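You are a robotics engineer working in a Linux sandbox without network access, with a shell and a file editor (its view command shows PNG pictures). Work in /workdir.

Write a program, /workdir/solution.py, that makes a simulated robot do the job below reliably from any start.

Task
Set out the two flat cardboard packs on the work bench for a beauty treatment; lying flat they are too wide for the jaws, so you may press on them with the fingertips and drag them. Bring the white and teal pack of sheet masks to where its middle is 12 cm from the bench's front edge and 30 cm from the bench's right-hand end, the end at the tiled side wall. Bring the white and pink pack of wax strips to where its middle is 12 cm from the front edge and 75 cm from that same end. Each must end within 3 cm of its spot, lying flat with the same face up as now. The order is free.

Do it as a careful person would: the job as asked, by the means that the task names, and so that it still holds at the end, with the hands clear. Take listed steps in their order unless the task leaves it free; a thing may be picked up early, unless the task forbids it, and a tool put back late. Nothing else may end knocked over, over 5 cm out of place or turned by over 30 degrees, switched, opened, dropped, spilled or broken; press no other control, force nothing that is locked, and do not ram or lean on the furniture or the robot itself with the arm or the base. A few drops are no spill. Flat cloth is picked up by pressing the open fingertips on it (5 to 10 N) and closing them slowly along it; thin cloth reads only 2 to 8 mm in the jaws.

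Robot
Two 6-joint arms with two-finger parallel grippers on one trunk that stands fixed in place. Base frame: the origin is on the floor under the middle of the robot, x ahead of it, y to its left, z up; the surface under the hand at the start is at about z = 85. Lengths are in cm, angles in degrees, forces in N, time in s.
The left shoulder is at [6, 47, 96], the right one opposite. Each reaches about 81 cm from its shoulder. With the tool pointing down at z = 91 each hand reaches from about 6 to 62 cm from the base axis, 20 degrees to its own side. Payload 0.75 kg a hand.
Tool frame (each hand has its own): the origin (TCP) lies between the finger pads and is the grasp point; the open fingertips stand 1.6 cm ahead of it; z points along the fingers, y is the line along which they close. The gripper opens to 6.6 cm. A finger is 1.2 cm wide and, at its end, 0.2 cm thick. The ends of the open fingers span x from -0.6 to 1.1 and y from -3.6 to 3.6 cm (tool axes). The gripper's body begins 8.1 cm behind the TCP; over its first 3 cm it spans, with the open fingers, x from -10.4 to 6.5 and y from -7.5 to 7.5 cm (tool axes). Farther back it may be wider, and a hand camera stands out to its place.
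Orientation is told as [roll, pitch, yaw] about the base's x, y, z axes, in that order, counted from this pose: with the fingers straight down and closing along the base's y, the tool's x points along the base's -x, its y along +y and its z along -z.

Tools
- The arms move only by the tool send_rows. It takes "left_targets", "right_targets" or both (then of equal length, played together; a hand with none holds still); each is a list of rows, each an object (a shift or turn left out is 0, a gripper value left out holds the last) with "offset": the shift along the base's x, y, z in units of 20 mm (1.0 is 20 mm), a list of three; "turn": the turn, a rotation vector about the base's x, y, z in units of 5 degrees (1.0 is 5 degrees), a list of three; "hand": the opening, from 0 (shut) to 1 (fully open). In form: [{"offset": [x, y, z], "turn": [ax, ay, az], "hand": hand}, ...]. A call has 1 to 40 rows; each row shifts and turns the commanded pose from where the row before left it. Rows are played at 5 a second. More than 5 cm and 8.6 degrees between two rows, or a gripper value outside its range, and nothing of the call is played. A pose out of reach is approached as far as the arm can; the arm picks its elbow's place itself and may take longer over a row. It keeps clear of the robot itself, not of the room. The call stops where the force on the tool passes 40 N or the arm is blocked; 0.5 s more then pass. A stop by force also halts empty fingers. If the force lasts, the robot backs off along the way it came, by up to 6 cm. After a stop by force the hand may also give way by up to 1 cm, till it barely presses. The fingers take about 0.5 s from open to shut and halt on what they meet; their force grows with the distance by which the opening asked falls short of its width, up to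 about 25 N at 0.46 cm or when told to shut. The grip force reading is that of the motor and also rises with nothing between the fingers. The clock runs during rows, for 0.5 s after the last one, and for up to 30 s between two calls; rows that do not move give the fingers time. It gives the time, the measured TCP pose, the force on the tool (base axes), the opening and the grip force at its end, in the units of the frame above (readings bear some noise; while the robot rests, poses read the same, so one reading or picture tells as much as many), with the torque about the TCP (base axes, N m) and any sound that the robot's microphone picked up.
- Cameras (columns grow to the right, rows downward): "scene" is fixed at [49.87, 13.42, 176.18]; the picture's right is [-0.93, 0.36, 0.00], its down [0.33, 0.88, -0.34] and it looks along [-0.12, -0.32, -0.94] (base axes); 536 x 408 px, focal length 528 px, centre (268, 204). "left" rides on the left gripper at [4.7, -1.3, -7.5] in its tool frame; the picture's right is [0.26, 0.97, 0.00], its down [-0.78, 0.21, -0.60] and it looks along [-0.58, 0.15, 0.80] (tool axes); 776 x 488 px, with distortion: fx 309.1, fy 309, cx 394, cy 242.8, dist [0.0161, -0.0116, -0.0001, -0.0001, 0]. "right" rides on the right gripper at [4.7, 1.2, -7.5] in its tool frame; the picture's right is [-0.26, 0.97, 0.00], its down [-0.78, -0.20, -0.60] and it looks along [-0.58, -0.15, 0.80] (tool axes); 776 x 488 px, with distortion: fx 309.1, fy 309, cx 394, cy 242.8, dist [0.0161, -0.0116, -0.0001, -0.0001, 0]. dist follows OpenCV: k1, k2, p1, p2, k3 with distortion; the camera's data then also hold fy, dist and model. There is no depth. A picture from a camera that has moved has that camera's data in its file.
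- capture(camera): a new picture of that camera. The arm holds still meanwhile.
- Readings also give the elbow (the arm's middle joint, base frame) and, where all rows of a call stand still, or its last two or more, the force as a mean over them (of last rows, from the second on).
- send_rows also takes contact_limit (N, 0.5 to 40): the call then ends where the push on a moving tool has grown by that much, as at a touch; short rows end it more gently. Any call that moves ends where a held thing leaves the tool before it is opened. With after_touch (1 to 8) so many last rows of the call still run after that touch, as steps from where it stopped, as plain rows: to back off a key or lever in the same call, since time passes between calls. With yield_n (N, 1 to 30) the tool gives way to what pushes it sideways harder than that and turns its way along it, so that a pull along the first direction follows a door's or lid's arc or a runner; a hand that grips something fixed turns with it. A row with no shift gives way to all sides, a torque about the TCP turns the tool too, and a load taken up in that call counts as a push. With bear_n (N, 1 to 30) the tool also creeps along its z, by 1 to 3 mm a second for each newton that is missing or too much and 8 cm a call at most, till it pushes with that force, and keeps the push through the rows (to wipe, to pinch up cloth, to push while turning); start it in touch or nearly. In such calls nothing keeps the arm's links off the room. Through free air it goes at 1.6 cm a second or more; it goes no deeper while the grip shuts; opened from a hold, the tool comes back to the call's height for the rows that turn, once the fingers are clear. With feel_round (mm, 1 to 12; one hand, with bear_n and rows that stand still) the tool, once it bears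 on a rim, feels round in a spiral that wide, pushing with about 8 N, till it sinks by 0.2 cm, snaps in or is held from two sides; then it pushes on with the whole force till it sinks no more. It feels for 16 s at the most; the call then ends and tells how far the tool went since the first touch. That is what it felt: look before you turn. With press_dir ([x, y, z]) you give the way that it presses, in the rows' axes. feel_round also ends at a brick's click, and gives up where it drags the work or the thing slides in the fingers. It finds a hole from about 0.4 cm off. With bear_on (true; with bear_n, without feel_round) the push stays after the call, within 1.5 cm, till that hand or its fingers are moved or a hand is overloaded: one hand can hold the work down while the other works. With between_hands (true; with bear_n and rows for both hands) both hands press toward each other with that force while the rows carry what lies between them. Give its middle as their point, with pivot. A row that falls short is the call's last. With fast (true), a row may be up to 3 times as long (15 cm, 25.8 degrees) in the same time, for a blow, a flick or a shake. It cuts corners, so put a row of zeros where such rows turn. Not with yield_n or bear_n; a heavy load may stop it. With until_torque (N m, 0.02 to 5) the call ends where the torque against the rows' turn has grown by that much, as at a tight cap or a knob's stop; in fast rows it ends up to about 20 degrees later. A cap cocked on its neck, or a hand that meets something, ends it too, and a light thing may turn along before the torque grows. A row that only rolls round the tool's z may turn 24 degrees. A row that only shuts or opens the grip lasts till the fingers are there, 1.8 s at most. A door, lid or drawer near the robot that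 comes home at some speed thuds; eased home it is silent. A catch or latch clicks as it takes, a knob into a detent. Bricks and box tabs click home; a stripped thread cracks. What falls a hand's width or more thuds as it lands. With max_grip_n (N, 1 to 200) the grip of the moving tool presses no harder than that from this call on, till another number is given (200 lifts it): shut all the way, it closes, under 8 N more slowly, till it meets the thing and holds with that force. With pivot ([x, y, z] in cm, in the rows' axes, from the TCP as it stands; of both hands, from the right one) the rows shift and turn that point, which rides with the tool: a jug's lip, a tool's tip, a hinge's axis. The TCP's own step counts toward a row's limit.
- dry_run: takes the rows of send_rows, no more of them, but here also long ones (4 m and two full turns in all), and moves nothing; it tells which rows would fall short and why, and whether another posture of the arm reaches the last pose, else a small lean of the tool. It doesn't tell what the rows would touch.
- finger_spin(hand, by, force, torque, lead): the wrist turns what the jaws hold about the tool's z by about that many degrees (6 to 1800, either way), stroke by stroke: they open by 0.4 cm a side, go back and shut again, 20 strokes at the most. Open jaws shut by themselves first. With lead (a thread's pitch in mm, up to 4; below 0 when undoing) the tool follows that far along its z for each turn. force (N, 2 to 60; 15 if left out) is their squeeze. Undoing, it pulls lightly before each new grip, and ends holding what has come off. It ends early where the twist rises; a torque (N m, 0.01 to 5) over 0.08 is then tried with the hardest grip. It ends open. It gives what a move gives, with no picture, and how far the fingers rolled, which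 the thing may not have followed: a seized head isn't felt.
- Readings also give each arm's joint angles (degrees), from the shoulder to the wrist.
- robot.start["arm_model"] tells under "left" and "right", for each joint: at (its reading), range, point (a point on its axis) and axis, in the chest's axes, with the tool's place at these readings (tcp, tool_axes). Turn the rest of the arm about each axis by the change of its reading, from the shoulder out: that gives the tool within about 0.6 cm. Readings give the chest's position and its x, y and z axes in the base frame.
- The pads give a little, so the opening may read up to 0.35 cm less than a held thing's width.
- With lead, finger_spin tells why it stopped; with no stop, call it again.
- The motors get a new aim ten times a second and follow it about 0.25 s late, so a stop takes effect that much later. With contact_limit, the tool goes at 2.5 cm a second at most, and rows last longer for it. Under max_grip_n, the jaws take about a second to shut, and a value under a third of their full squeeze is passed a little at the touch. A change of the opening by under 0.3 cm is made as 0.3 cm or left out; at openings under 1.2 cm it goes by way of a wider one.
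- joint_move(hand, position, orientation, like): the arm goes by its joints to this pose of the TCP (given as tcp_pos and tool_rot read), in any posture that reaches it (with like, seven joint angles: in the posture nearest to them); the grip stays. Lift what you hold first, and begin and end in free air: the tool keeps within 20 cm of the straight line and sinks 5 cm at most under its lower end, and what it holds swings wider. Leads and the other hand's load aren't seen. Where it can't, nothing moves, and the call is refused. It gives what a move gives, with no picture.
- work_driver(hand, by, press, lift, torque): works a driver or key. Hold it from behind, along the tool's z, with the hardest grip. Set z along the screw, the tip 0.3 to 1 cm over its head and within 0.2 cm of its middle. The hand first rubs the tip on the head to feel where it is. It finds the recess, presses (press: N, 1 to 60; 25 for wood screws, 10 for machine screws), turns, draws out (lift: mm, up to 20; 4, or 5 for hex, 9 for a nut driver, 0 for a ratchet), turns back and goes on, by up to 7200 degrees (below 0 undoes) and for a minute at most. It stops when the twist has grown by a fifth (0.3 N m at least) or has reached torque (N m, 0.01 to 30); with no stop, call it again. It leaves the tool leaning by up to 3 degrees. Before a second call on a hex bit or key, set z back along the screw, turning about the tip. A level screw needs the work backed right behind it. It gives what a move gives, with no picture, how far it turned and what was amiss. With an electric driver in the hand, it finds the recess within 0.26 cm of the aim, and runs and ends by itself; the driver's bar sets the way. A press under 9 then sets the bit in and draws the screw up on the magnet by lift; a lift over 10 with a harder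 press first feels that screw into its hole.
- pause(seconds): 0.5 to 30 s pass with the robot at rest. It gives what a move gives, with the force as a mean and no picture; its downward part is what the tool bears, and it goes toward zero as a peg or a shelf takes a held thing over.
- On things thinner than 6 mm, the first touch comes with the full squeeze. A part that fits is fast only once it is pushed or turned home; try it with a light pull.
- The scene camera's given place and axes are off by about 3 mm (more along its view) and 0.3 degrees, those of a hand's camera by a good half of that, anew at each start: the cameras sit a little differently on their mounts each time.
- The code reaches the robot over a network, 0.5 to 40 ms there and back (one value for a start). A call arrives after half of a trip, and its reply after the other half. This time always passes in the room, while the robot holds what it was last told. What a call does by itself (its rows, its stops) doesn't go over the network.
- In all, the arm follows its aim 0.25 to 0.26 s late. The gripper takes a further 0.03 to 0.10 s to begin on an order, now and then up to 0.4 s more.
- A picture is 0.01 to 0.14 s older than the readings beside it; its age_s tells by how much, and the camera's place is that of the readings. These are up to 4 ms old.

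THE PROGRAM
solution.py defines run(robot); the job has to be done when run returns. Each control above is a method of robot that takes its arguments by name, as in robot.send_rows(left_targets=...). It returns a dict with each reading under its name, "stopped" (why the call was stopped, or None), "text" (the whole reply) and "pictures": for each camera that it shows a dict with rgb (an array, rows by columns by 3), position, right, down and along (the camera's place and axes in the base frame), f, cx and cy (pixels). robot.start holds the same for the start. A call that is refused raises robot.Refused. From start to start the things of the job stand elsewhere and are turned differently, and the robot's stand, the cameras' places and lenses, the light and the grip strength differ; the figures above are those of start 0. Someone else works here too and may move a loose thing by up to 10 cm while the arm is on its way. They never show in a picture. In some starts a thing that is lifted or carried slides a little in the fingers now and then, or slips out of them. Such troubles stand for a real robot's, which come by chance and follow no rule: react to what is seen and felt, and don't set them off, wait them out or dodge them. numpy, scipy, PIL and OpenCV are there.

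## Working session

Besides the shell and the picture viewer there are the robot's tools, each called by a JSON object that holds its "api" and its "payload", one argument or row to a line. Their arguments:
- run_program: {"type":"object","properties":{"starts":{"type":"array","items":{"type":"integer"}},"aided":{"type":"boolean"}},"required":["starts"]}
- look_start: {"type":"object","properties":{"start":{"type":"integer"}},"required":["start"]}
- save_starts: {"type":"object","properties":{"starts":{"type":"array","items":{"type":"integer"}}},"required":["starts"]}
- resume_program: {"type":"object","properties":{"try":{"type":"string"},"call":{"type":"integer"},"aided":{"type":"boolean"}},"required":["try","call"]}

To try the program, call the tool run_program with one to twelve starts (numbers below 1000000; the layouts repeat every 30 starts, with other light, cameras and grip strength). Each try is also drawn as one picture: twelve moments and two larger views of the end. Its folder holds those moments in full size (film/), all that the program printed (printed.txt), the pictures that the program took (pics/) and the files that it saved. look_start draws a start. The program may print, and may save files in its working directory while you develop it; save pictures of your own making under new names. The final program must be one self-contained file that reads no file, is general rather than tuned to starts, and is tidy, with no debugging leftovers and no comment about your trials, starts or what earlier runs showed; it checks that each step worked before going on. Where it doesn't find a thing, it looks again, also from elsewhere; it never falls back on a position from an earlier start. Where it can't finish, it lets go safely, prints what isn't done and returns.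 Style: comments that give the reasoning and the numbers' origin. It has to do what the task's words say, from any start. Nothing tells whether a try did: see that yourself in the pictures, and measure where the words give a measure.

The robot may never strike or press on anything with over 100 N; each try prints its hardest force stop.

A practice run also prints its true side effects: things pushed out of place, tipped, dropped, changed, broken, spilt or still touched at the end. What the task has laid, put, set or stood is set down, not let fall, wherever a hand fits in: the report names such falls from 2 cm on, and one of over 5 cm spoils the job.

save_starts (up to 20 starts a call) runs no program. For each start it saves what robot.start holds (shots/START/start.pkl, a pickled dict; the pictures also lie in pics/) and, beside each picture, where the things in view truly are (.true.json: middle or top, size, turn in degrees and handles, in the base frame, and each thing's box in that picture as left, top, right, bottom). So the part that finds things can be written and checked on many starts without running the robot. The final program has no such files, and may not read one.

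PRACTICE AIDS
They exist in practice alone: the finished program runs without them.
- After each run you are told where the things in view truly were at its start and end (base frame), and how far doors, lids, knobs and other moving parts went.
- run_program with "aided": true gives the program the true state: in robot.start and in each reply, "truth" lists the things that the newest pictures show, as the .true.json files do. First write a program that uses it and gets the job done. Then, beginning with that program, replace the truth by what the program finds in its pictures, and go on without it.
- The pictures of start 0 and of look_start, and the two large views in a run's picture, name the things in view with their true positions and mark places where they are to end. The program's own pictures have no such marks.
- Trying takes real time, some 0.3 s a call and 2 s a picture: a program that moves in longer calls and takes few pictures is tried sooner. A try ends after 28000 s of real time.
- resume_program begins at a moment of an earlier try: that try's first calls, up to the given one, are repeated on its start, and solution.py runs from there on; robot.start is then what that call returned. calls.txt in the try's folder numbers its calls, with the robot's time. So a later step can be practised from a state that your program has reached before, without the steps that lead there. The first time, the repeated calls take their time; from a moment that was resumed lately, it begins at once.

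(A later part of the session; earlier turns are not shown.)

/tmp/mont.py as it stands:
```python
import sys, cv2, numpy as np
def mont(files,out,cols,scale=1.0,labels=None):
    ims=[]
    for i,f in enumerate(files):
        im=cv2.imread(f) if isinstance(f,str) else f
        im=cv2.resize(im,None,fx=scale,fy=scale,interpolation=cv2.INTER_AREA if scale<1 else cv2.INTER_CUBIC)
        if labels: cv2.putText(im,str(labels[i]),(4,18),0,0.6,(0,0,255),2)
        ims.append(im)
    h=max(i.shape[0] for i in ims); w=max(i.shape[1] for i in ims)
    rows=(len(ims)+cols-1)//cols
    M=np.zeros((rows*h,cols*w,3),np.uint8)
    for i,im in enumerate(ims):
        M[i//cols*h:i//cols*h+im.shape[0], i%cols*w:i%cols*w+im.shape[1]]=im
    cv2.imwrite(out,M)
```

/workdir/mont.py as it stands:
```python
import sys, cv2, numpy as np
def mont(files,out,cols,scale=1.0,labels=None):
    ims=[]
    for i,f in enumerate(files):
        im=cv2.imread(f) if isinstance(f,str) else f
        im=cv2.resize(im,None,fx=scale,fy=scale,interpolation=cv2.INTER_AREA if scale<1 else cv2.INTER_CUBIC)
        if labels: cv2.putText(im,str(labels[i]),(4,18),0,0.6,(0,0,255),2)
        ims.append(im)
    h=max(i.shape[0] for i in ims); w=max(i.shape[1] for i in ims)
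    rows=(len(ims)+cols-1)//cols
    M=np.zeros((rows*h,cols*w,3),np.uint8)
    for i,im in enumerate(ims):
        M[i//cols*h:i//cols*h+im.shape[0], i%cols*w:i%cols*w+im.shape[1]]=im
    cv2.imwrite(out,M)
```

View /tmp/m0.png

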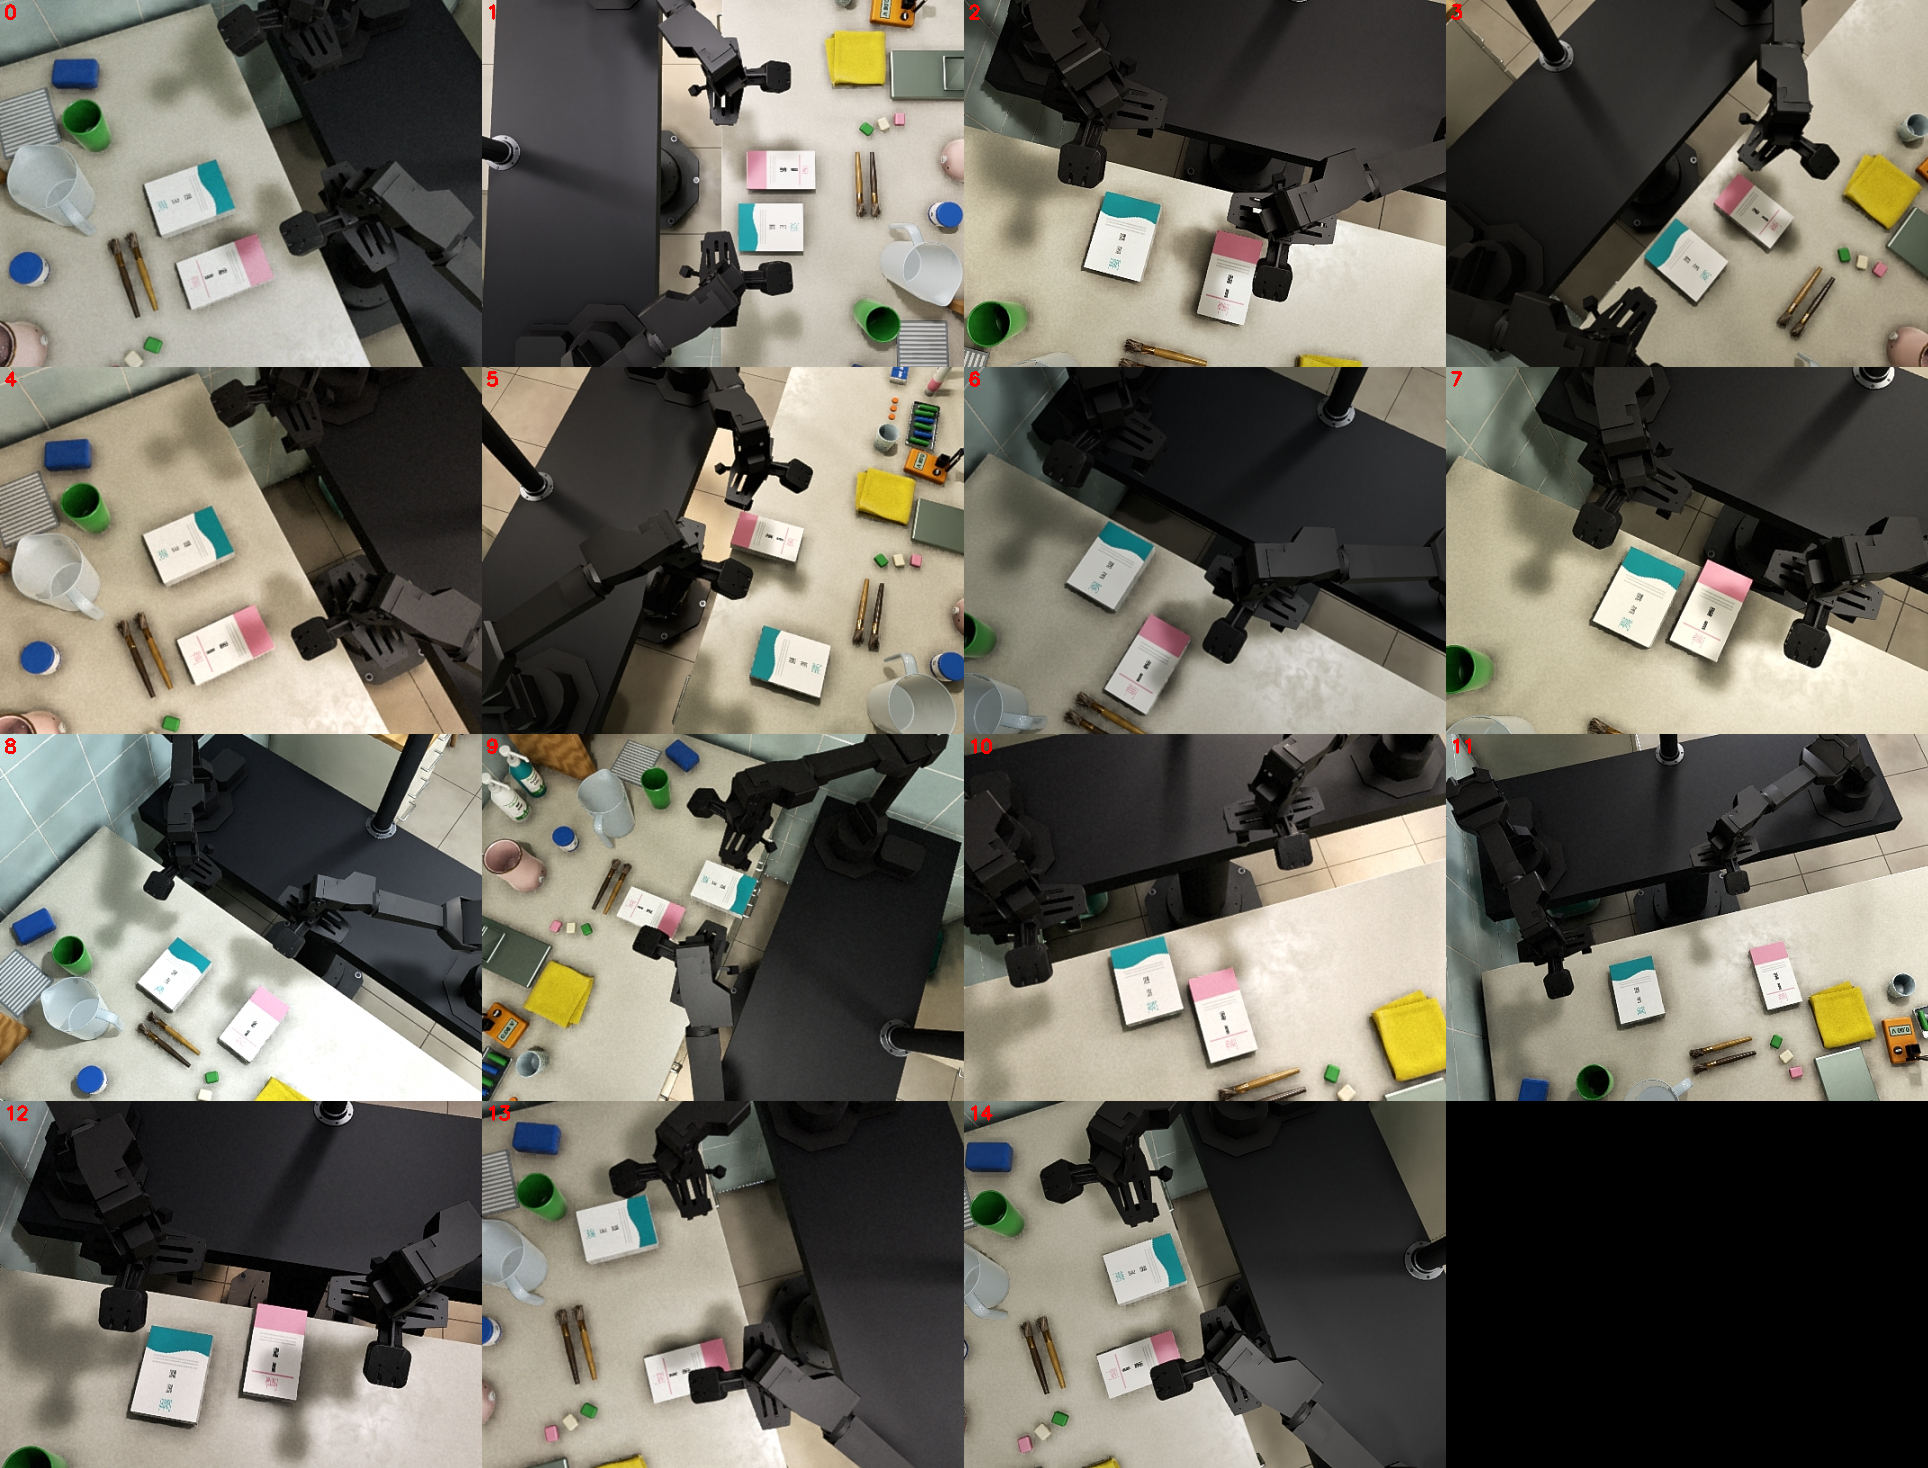

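View /tmp/m1.png

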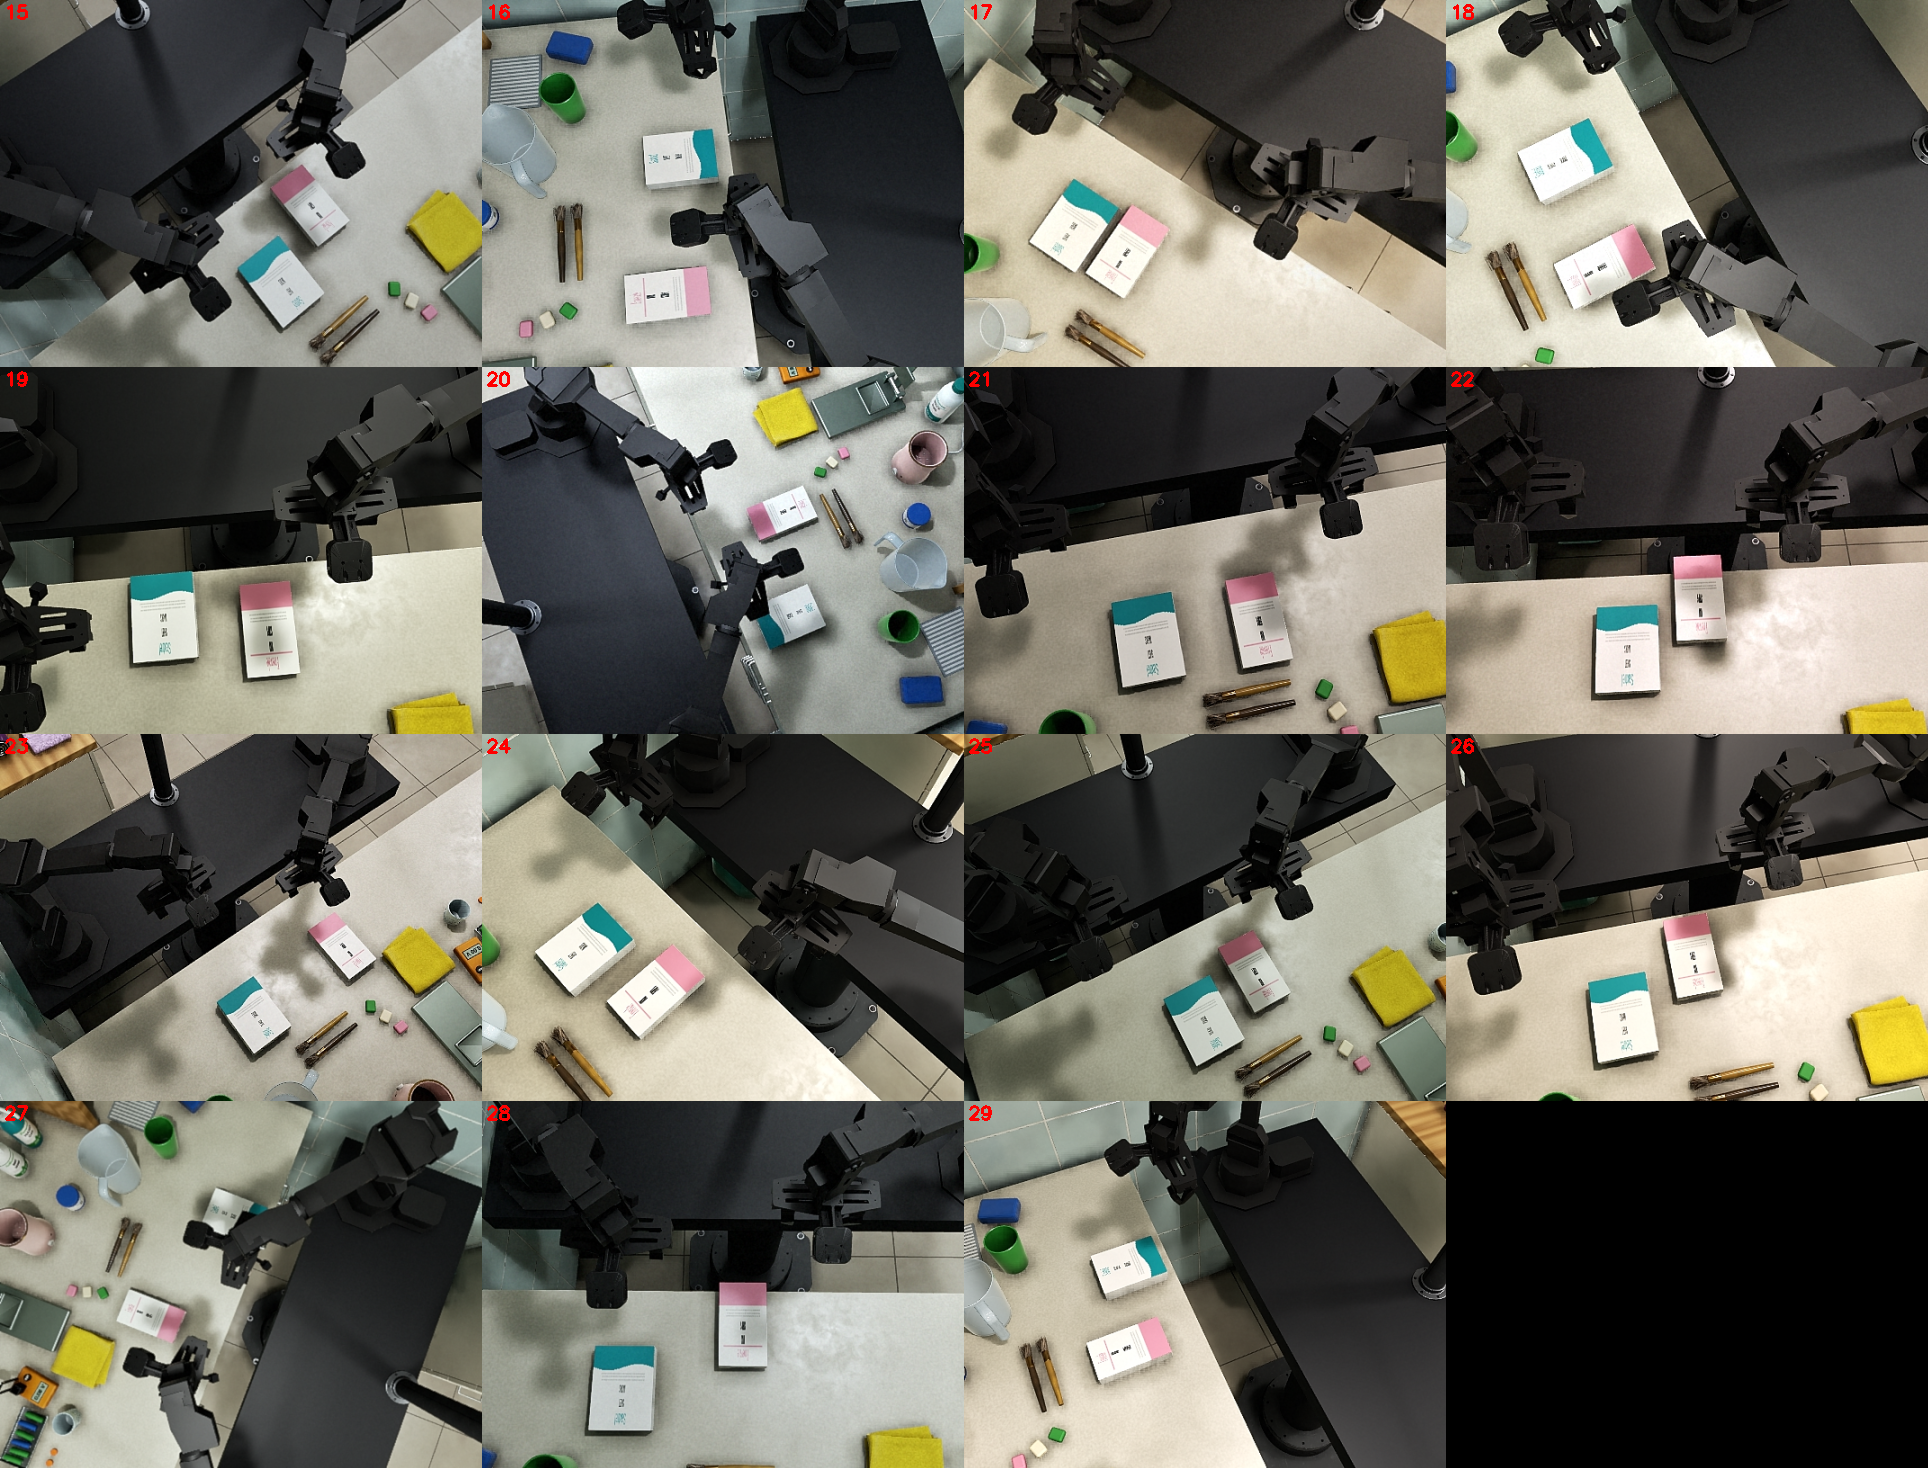

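```bash
cd /workdir; python3 -c "
import json,pickle,numpy as np
for i in range(40):
    d=pickle.load(open(f'shots/{i}/start.pkl','rb'))
    T=[]
    for c in ['scene','left','right']:
        for t in json.load(open(f'shots/{i}/pics/000_{c}.true.json'))['things']:
            e=(t['name'][:7],t.get('centre'),t.get('yaw'))
            if e not in T and 'box' not in t['name']: T.append(e)
    print(i,d['left_tcp_pos'],d['right_tcp_pos'],d['left_tool_rot'],sorted(T,key=str)[:3], len(T))
names=set()
for i in range(40):
    for c in ['scene','left','right']:
        for t in json.load(open(f'shots/{i}/pics/000_{c}.true.json'))['things']: names.add(t['name'])
print(names)
"
python3 -c "
from mont import mont
r=range(0,20)
mont([f'shots/{i}/pics/000_right.png' for i in r],f'/tmp/m0.png',4,0.6,list(r))
"
```

```text
0 [28.92, 2.45, 105.83] [27.42, -22.44, 116.03] [0.7, 0.3, -0.1] [('make-up', [61.8, -7.6, 85.8], -174.0), ('make-up', [65.3, -7.6, 85.8], -174.0), ('soap en', [64.0, 5.6, 85.7], -40.0)] 5
1 [34.33, 8.75, 103.5] [33.57, -24.95, 106.57] [0.7, 0.4, -0.1] [('dosing ', [63.8, 39.0, 87.8], -90.0), ('make-up', [66.8, -7.6, 85.8], -174.0), ('make-up', [70.3, -7.6, 85.8], -174.0)] 9
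2 [35.23, 4.02, 103.41] [28.34, -21.3, 114.4] [0.7, 0.5, -0.1] [('make-up', [61.8, -7.6, 85.8], -174.0), ('make-up', [65.3, -7.6, 85.8], -174.0), ('soap en', [64.0, 5.6, 85.7], -40.0)] 7
3 [34.65, 7.34, 103.44] [36.66, -32.84, 110.52] [0.7, 0.5, -0.1] [('cleanin', [63.0, -54.0, 86.6], None), ('dosing ', [58.8, 39.0, 87.8], -90.0), ('make-up', [61.8, -7.6, 85.8], -174.0)] 12
4 [35.13, 4.54, 103.44] [32.39, -26.47, 112.14] [0.7, 0.5, -0.1] [('make-up', [66.8, -7.6, 85.8], -174.0), ('make-up', [70.3, -7.6, 85.8], -174.0), ('rinsing', [68.0, -38.0, 90.0], -90.0)] 6
5 [35.15, 4.37, 103.38] [29.31, -19.94, 111.79] [0.7, 0.5, -0.1] [('make-up', [66.8, -7.6, 85.8], -174.0), ('make-up', [70.3, -7.6, 85.8], -174.0), ('soap en', [69.0, 5.6, 85.7], -40.0)] 6
6 [35.11, 4.94, 103.46] [27.86, -21.89, 115.23] [0.7, 0.5, -0.1] [('dosing ', [58.8, 39.0, 87.8], -90.0), ('make-up', [61.8, -7.6, 85.8], -174.0), ('make-up', [65.3, -7.6, 85.8], -174.0)] 8
7 [35.34, 2.88, 103.32] [33.02, -25.71, 106.93] [0.8, 0.5, -0.1] [('make-up', [66.8, -12.6, 85.8], -174.0), ('make-up', [70.3, -12.6, 85.8], -174.0), ('rinsing', [68.0, -43.0, 90.0], -90.0)] 6
8 [28.6, 4.64, 106.6] [35.67, -21.91, 106.69] [0.7, 0.4, 0.0] [('make-up', [61.8, -7.6, 85.8], -174.0), ('make-up', [65.3, -7.6, 85.8], -174.0), ('measuri', [71.0, -25.0, 92.2], 110.0)] 9
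9 [28.44, 5.85, 108.36] [29.67, -19.31, 110.54] [0.7, 0.3, -0.1] [('make-up', [61.8, -7.6, 85.8], -174.0), ('make-up', [65.3, -7.6, 85.8], -174.0), ('rinsing', [63.0, -38.0, 90.0], -90.0)] 6
10 [28.82, 3.27, 105.67] [36.56, -34.59, 109.25] [0.8, 0.3, 0.0] [('cleanin', [68.0, -54.0, 86.6], None), ('make-up', [66.8, -7.6, 85.8], -174.0), ('measuri', [76.0, -25.0, 92.2], 110.0)] 6
11 [28.94, 1.81, 103.48] [41.41, -36.41, 106.82] [0.6, 0.4, 0.0] [('cleanin', [68.0, -54.0, 86.6], None), ('make-up', [66.8, -7.6, 85.8], -174.0), ('measuri', [76.0, -25.0, 92.2], 110.0)] 7
12 [34.62, 7.46, 103.5] [34.8, -23.28, 108.35] [0.7, 0.5, 0.0] [('dosing ', [58.8, 39.0, 87.8], -90.0), ('make-up', [61.8, -7.6, 85.8], -174.0), ('make-up', [65.3, -7.6, 85.8], -174.0)] 11
13 [34.75, 6.96, 103.47] [38.89, -26.53, 103.66] [0.7, 0.4, 0.0] [('cleanin', [68.0, -54.0, 86.6], None), ('make-up', [66.8, -7.6, 85.8], -174.0), ('make-up', [70.3, -7.6, 85.8], -174.0)] 9
14 [28.51, 5.53, 105.76] [34.13, -24.21, 110.2] [0.7, 0.4, -0.1] [('make-up', [61.8, -7.6, 85.8], -174.0), ('make-up', [65.3, -7.6, 85.8], -174.0), ('measuri', [71.0, -25.0, 92.2], 110.0)] 7
15 [35.04, 5.42, 103.39] [38.76, -24.09, 103.64] [0.8, 0.5, -0.1] [('make-up', [66.8, -7.6, 85.8], -174.0), ('make-up', [70.3, -7.6, 85.8], -174.0), ('measuri', [76.0, -25.0, 92.2], 110.0)] 9
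16 [29.0, -0.81, 103.34] [33.72, -32.25, 109.01] [0.9, 0.4, -0.1] [('cleanin', [63.0, -54.0, 86.6], None), ('make-up', [61.8, -7.6, 85.8], -174.0), ('make-up', [65.3, -7.6, 85.8], -174.0)] 9
17 [28.52, 5.41, 108.2] [32.26, -31.28, 105.86] [0.8, 0.5, 0.0] [('rinsing', [68.0, -38.0, 90.0], -90.0), ('top far', [52.5, -38.5, 69.2], None)] 2
18 [35.25, 3.41, 103.43] [32.94, -37.25, 106.51] [0.6, 0.5, -0.1] [('cleanin', [63.0, -59.0, 86.6], None), ('dosing ', [58.8, 34.0, 87.8], -90.0), ('make-up', [61.8, -12.6, 85.8], -174.0)] 12
19 [28.4, 6.01, 107.84] [41.0, -34.24, 105.84] [0.7, 0.4, -0.1] [('cleanin', [63.0, -54.0, 86.6], None), ('make-up', [61.8, -7.6, 85.8], -174.0), ('make-up', [65.3, -7.6, 85.8], -174.0)] 9
20 [27.94, 7.81, 108.6] [31.24, -16.62, 107.76] [0.7, 0.2, 0.0] [('make-up', [61.8, -7.6, 85.8], -174.0), ('make-up', [65.3, -7.6, 85.8], -174.0), ('measuri', [71.0, -25.0, 92.2], 110.0)] 7
21 [34.55, 7.76, 103.42] [37.82, -35.78, 109.64] [0.7, 0.5, -0.1] [('cleanin', [63.0, -54.0, 86.6], None), ('dosing ', [58.8, 39.0, 87.8], -90.0), ('make-up', [61.8, -7.6, 85.8], -174.0)] 11
22 [28.53, 5.33, 106.84] [30.73, -28.43, 116.35] [0.7, 0.4, -0.1] [('make-up', [61.8, -7.6, 85.8], -174.0), ('make-up', [65.3, -7.6, 85.8], -174.0), ('rinsing', [63.0, -38.0, 90.0], -90.0)] 7
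23 [34.91, 5.98, 103.43] [27.92, -21.87, 114.94] [0.7, 0.5, 0.0] [('dosing ', [58.8, 39.0, 87.8], -90.0), ('make-up', [61.8, -7.6, 85.8], -174.0), ('make-up', [65.3, -7.6, 85.8], -174.0)] 8
24 [28.96, -0.0, 103.41] [32.75, -33.36, 106.74] [0.7, 0.4, -0.2] [('make-up', [66.8, -12.6, 85.8], -174.0), ('rinsing', [68.0, -43.0, 90.0], -90.0), ('soap en', [69.0, 0.6, 85.7], -40.0)] 4
25 [35.19, 4.44, 103.41] [31.49, -27.56, 113.07] [0.8, 0.5, 0.0] [('dosing ', [58.8, 39.0, 87.8], -90.0), ('make-up', [61.8, -7.6, 85.8], -174.0), ('make-up', [65.3, -7.6, 85.8], -174.0)] 9
26 [28.98, -1.42, 103.4] [37.75, -40.29, 113.12] [0.8, 0.3, -0.1] [('cleanin', [63.0, -59.0, 86.6], None), ('make-up', [61.8, -12.6, 85.8], -174.0), ('make-up', [65.3, -12.6, 85.8], -174.0)] 9
27 [33.27, 12.13, 103.02] [31.96, -15.25, 103.15] [0.6, 0.5, -0.1] [('dosing ', [58.8, 39.0, 87.8], -90.0), ('make-up', [61.8, -7.6, 85.8], -174.0), ('make-up', [65.3, -7.6, 85.8], -174.0)] 11
28 [28.52, 5.45, 107.0] [34.37, -23.88, 107.63] [0.6, 0.4, 0.0] [('make-up', [66.8, -7.6, 85.8], -174.0), ('make-up', [70.3, -7.6, 85.8], -174.0), ('measuri', [76.0, -25.0, 92.2], 110.0)] 5
29 [39.61, 46.93, 103.61] [31.84, -27.1, 112.68] [0.0, 0.6, 0.0] [('dosing ', [63.8, 34.0, 87.8], -90.0), ('electri', [72.3, 56.0, 95.0], None), ('electri', [74.0, 56.0, 96.1], -90.0)] 13
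30 [34.84, 6.53, 103.48] [29.97, -18.89, 111.81] [0.7, 0.4, 0.0] [('dosing ', [58.8, 39.0, 87.8], -90.0), ('make-up', [61.8, -7.6, 85.8], -174.0), ('make-up', [65.3, -7.6, 85.8], -174.0)] 9
31 [34.16, 9.41, 103.47] [34.93, -23.04, 103.65] [0.6, 0.5, -0.1] [('dosing ', [63.8, 39.0, 87.8], -90.0), ('make-up', [66.8, -7.6, 85.8], -174.0), ('make-up', [70.3, -7.6, 85.8], -174.0)] 10
32 [35.34, 2.89, 103.42] [35.25, -22.54, 103.72] [0.7, 0.4, -0.1] [('make-up', [61.8, -7.6, 85.8], -174.0), ('make-up', [65.3, -7.6, 85.8], -174.0), ('measuri', [71.0, -25.0, 92.2], 110.0)] 10
33 [28.24, 6.64, 107.01] [27.22, -22.72, 114.68] [0.7, 0.4, -0.1] [('make-up', [61.8, -7.6, 85.8], -174.0), ('soap en', [64.0, 5.6, 85.7], -40.0), ('soap en', [68.0, 6.8, 85.7], -65.0)] 5
34 [34.96, 5.56, 103.44] [39.87, -29.19, 106.77] [0.7, 0.5, -0.1] [('cleanin', [68.0, -54.0, 86.6], None), ('make-up', [66.8, -7.6, 85.8], -174.0), ('make-up', [70.3, -7.6, 85.8], -174.0)] 9
35 [34.35, 8.56, 103.44] [31.49, -27.6, 114.84] [0.7, 0.5, -0.1] [('make-up', [66.8, -7.6, 85.8], -174.0), ('make-up', [70.3, -7.6, 85.8], -174.0), ('soap en', [69.0, 5.6, 85.7], -40.0)] 5
36 [28.91, 3.06, 108.46] [33.77, -24.7, 108.51] [0.7, 0.3, -0.1] [('make-up', [61.8, -7.6, 85.8], -174.0), ('make-up', [65.3, -7.6, 85.8], -174.0), ('measuri', [71.0, -25.0, 92.2], 110.0)] 8
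37 [28.98, -0.48, 103.35] [36.07, -35.03, 106.21] [0.9, 0.4, -0.1] [('cleanin', [68.0, -59.0, 86.6], None), ('make-up', [66.8, -12.6, 85.8], -174.0), ('measuri', [76.0, -30.0, 92.2], 110.0)] 7
38 [34.18, 9.17, 103.43] [28.6, -20.95, 112.79] [0.7, 0.6, -0.1] [('dosing ', [58.8, 39.0, 87.8], -90.0), ('make-up', [61.8, -7.6, 85.8], -174.0), ('make-up', [65.3, -7.6, 85.8], -174.0)] 7
39 [34.53, 8.06, 103.43] [40.75, -34.66, 106.8] [0.7, 0.3, 0.0] [('cleanin', [63.0, -54.0, 86.6], None), ('dosing ', [58.8, 39.0, 87.8], -90.0), ('make-up', [61.8, -7.6, 85.8], -174.0)] 11
{'rinsing cup', 'saturday lid', 'wax strips box', 'sheet masks box', 'thursday lid', 'rechargeable battery', 'friday lid', 'electric toothbrush button', 'sunday lid', 'cleaning sponge', 'weekly pill box', 'wednesday lid', 'make-up brush', 'top far right bench drawer', 'soap end', 'electric toothbrush', 'vitamin tablet', 'work bench front', 'yellow glass cloth', 'measuring jug', 'dosing cup'}
```

View /tmp/m0.png

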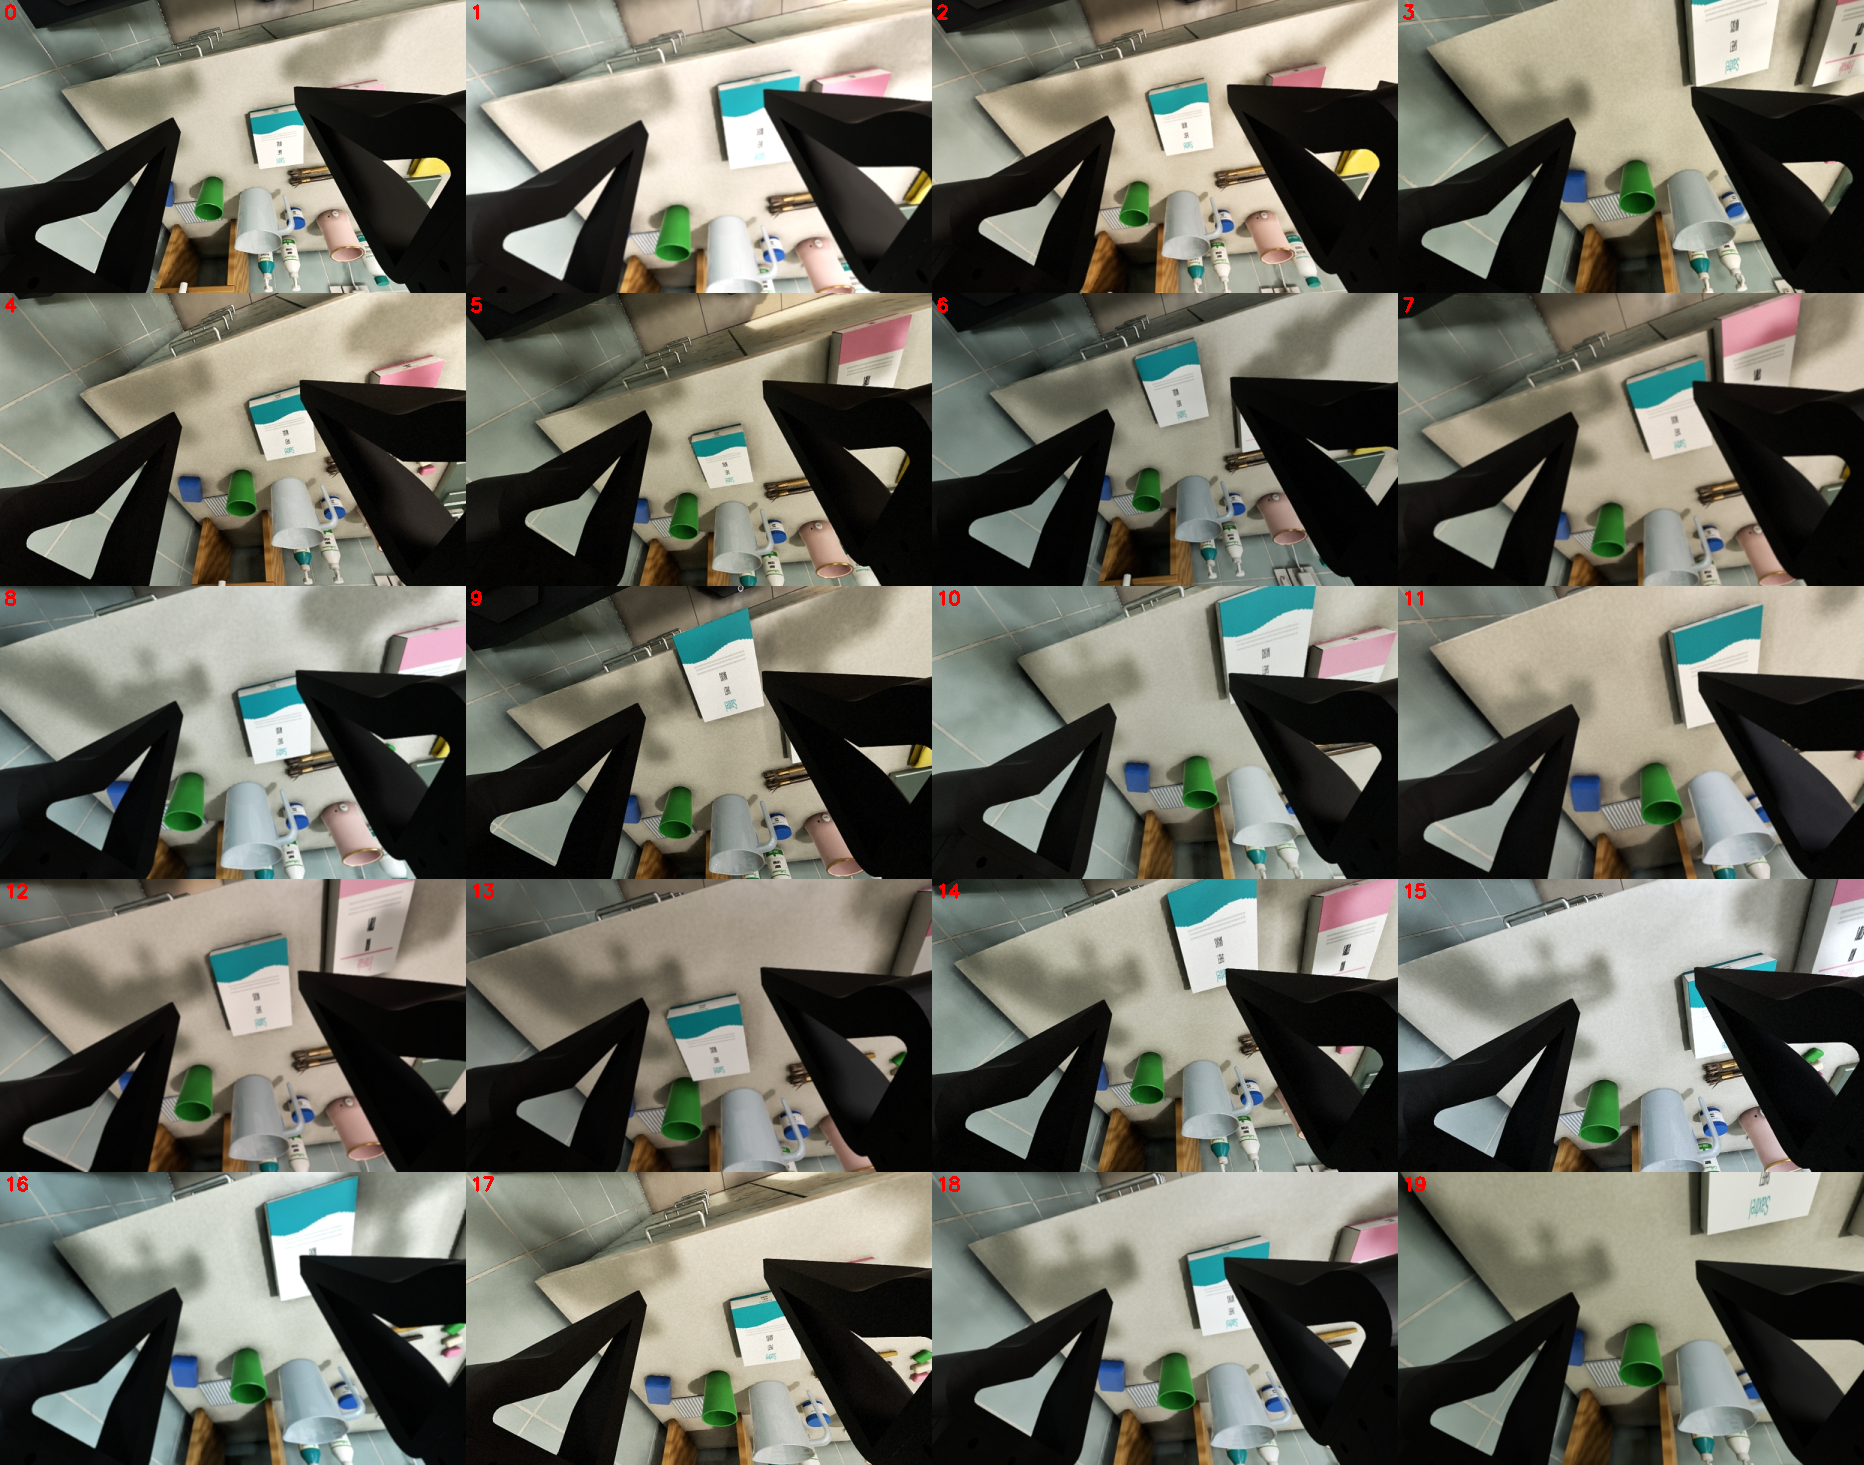

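```bash
cd /workdir; cat > solution.py <<'E'
import numpy as np
from scipy.spatial.transform import Rotation as Rot
R0=np.diag([-1.,1,-1])
SH={'left':np.array([6,47.]),'right':np.array([6,-47.])}
def run(robot):
    st={'r':robot.start}
    def pose(h):
        r=st['r']; return np.array(r[h+'_tcp_pos']), Rot.from_euler('xyz',r[h+'_tool_rot'],degrees=True).as_matrix()@R0
    def show(h,tag):
        r=st['r']; print(tag,r['time'],r[h+'_tcp_pos'],r[h+'_tool_rot'],'F',r[h+'_force'],r[h+'_joint angles'],r['stopped'],list(r['pictures']))
    def go(h,p,R,grip=None,step=3.,tag='',**kw):
        p0,Rc=pose(h); d=p-p0; w=Rot.from_matrix(R@Rc.T).as_rotvec(degrees=True)
        n=int(max(1,np.ceil(np.linalg.norm(d)/step),np.ceil(np.linalg.norm(w)/8)))
        row={'offset':list(d/n/2),'turn':list(w/n/5)}
        if grip is not None: row['hand']=grip
        st['r']=robot.send_rows(**{h+'_targets':[row]*n},**kw); show(h,tag)
    def rel(h,d,n,tag='',**kw):
        st['r']=robot.send_rows(**{h+'_targets':[{'offset':list(np.array(d)/n/2)}]*n},**kw); show(h,tag)
    def truth():
        r=robot.capture(camera='scene')
        T={}
        tr=r['truth']
        if isinstance(tr,dict): tr=tr.get('things',tr)
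        for t in tr:
            if 'box' in t['name']: T[t['name'][:3]]=t; print('   ',t['name'],t['centre'],t['yaw'],t['tilt'])
        return T
    def ori(h,xy,lean):
        v=xy-SH[h]; yaw=np.degrees(np.arctan2(v[1],v[0]))
        return Rot.from_euler('xyz',[0,-lean,yaw],degrees=True).as_matrix()@R0
    print(type(robot.start['truth']), str(robot.start['truth'])[:300])
    T=truth()
    for h,k,goal,lean in (('right','she',[41,-33],0),('left','wax',[41,12],22)):
        t=T[k]; c=np.array(t['centre'][:2]); top=t['foot_top_z'][1]
        R=ori(h,c,lean)
        tip=np.r_[c,top]; tcp=tip-R[:,2]*1.6
        go(h,tcp+[0,0,8],R,grip=0.5,tag='over')
        go(h,tcp+[0,0,3],R,tag='over2')
        print(st['r']['text'])
        T=truth()
        for i in range(8):
            rel(h,[0,0,-0.5],1,tag='down')
            if i>3 and st['r'][h+'_force'][2]>8: break
        robot.capture(camera=h)
        T=truth()
        d=np.r_[np.array(goal)-c,0]
        for i in range(4):
            rel(h,d/4,5,tag='drag',bear_n=5,press_dir=[0,0,-1])
            T=truth()
        print(st['r']['text'])
        rel(h,[0,0,10],5,tag='up')
        T=truth()
E
```

```text
(no output)
```

{"api": "run_program", "payload": {
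  "starts": [0],
  "aided": true
}}

```text
start 0: the program ran to its end; ended at 31 s after 43 calls; force stops 0; side effects: none; picture: runs/003_start0/film.png
truly, at the start (base frame, cm): sheet masks box middle [48.9, -17.9, 86.7], turned -90.0 degrees; wax strips box middle [47.4, -2.0, 86.5], turned -90.0 degrees; make-up brush middle [61.8, -7.6, 85.8], turned -174.0 degrees; soap end middle [64.0, 5.6, 85.7], turned -40.0 degrees; make-up brush middle [65.3, -7.6, 85.8], turned -174.0 degrees; yellow glass cloth middle [62.0, 22.8, 86.1], its own corners [[56.1, 29.6, 85.3], [55.6, 28.5, 85.8], [54.1, 27.7, 86.0], [56.3, 29.6, 86.8]], 29% lying open; soap end middle [68.0, 6.8, 85.7], turned -65.0 degrees
truly, at the end (base frame, cm): sheet masks box middle [41.1, -32.8, 86.7], turned -90.0 degrees; wax strips box middle [40.7, 11.8, 86.5], turned -91.0 degrees; rinsing cup middle [63.0, -38.0, 90.0], turned -90.0 degrees; soap end middle [64.0, 5.6, 85.7], turned -40.0 degrees; soap end middle [68.0, 6.8, 85.7], turned -65.0 degrees; make-up brush middle [61.8, -7.6, 85.8], turned -174.0 degrees; measuring jug middle [71.0, -25.0, 92.2], turned 110.0 degrees; cleaning sponge middle [63.0, -54.0, 86.6]; soap end middle [72.0, 8.0, 85.7], turned -90.0 degrees; make-up brush middle [65.3, -7.6, 85.8], turned -174.0 degrees; soap press middle [81.5, 19.0, 87.4], turned -90.0 degrees; make-up brush cleaner start button middle [81.7, -2.0, 87.0], slid to -0.0 (shut 0.0, open 0.4)
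truly, parts that move: top far right bench drawer slides from 0 (shut) to 380 (open) mm: 0 at the start, 0 to 0 on the way, 0 at the end; make-up brush cleaner start button slides from 0 (shut) to 4 (open) mm: -0 at the start, -0 to -0 on the way, -0 at the end; second far right bench drawer slides from 0 (shut) to 380 (open) mm: 0 at the start, 0 to 0 on the way, 0 at the end
-0.3, -21.9, -49.9] F [10.8, -12.5, 2.9] [49.7, 48.6, 0.0, 44.8, 0.4, 64.8, -0.3] None []
down 21.4 [47.18, -1.77, 90.6] [-0.3, -22.0, -49.9] F [12.1, -14.0, 3.7] [49.7, 48.6, 0.0, 45.6, 0.4, 63.8, -0.3] None []
down 22.1 [47.07, -1.68, 89.97] [-0.3, -21.7, -49.9] F [13.9, -14.8, 2.7] [49.7, 48.6, 0.0, 46.8, 0.4, 62.9, -0.3] None []
down 22.8 [47.11, -1.73, 89.83] [-0.3, -22.2, -49.9] F [15.9, -16.6, 6.9] [49.7, 48.4, 0.0, 47.6, 0.4, 61.9, -0.3] None []
down 23.6 [47.16, -1.79, 89.8] [-0.3, -22.5, -49.9] F [16.3, -19.0, 8.5] [49.7, 48.4, 0.0, 47.8, 0.4, 61.4, -0.3] None []
    sheet masks box [41.1, -32.8, 86.7] -90.0 0
    wax strips box [47.5, -2.1, 86.5] -90.0 0
drag 25.2 [45.53, 1.14, 89.8] [-0.4, -23.6, -49.8] F [14.0, -19.1, 8.8] [49.0, 39.0, 0.0, 65.3, 0.9, 52.1, -1.4] None []
    sheet masks box [41.1, -32.8, 86.7] -90.0 0
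    wax strips box [45.9, 0.8, 86.5] -90.0 0
drag 26.7 [43.98, 4.47, 89.79] [-0.4, -24.2, -49.9] F [12.3, -17.6, 8.7] [47.8, 31.5, 0.0, 78.9, 1.7, 45.5, -3.1] None []
    sheet masks box [41.1, -32.8, 86.7] -90.0 0
    wax strips box [44.3, 4.1, 86.5] -91.0 0
drag 28.3 [42.49, 7.93, 89.77] [-0.4, -24.5, -49.8] F [11.4, -15.2, 9.7] [46.3, 24.9, 0.0, 90.2, 2.9, 40.5, -5.5] None []
    sheet masks box [41.1, -32.8, 86.7] -90.0 0
    wax strips box [42.8, 7.5, 86.5] -91.0 0
drag 29.9 [40.99, 11.34, 89.77] [-0.3, -24.8, -49.9] F [10.9, -14.0, 10.2] [44.5, 19.0, 0.0, 100.0, 4.3, 36.6, -8.4] None []
    sheet masks box [41.1, -32.8, 86.7] -90.0 0
    wax strips box [41.3, 11.0, 86.5] -91.0 0
time: 29.9
left_tcp_pos: [40.99, 11.34, 89.77]
left_tool_rot: [-0.3, -24.8, -49.9]
left_force: [10.9, -14.0, 10.2]
left_torque: [0.22, 0.21, -0.05]
left_grip_width: 3.29
left_finger_force: 0.0
left_joint angles: [44.5, 19.0, 0.0, 100.0, 4.3, 36.6, -8.4]
left_elbow: [17.01, 36.21, 122.39]
right_tcp_pos: [40.96, -33.32, 98.85]
right_tool_rot: [0.8, 1.1, 34.3]
right_force: [5.4, 2.0, -4.4]
right_torque: [0.15, -0.12, 0.0]
right_grip_width: 3.29
right_finger_force: 0.0
right_joint angles: [21.1, 5.3, 0.0, 97.2, 0.5, 78.8, -13.3]
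right_elbow: [14.09, -43.92, 125.31]
left joints allow a turn about the tool's z of: [160.0, -180.0]
chest position: [-0.02, -0.01, 96.01]
chest axes: [[1.0, 0.0, 0.0001], [0.0, 1.0, 0.0001], [-0.0001, -0.0001, 1.0]]
up 31.4 [40.62, 12.12, 97.09] [-0.6, -20.9, -50.0] F [-0.3, -1.2, -8.0] [44.1, 14.2, 0.0, 91.0, 3.3, 54.1, -7.4] None []
    sheet masks box [41.1, -32.8, 86.7] -90.0 0
    wax strips box [40.7, 11.8, 86.5] -91.0 0
```

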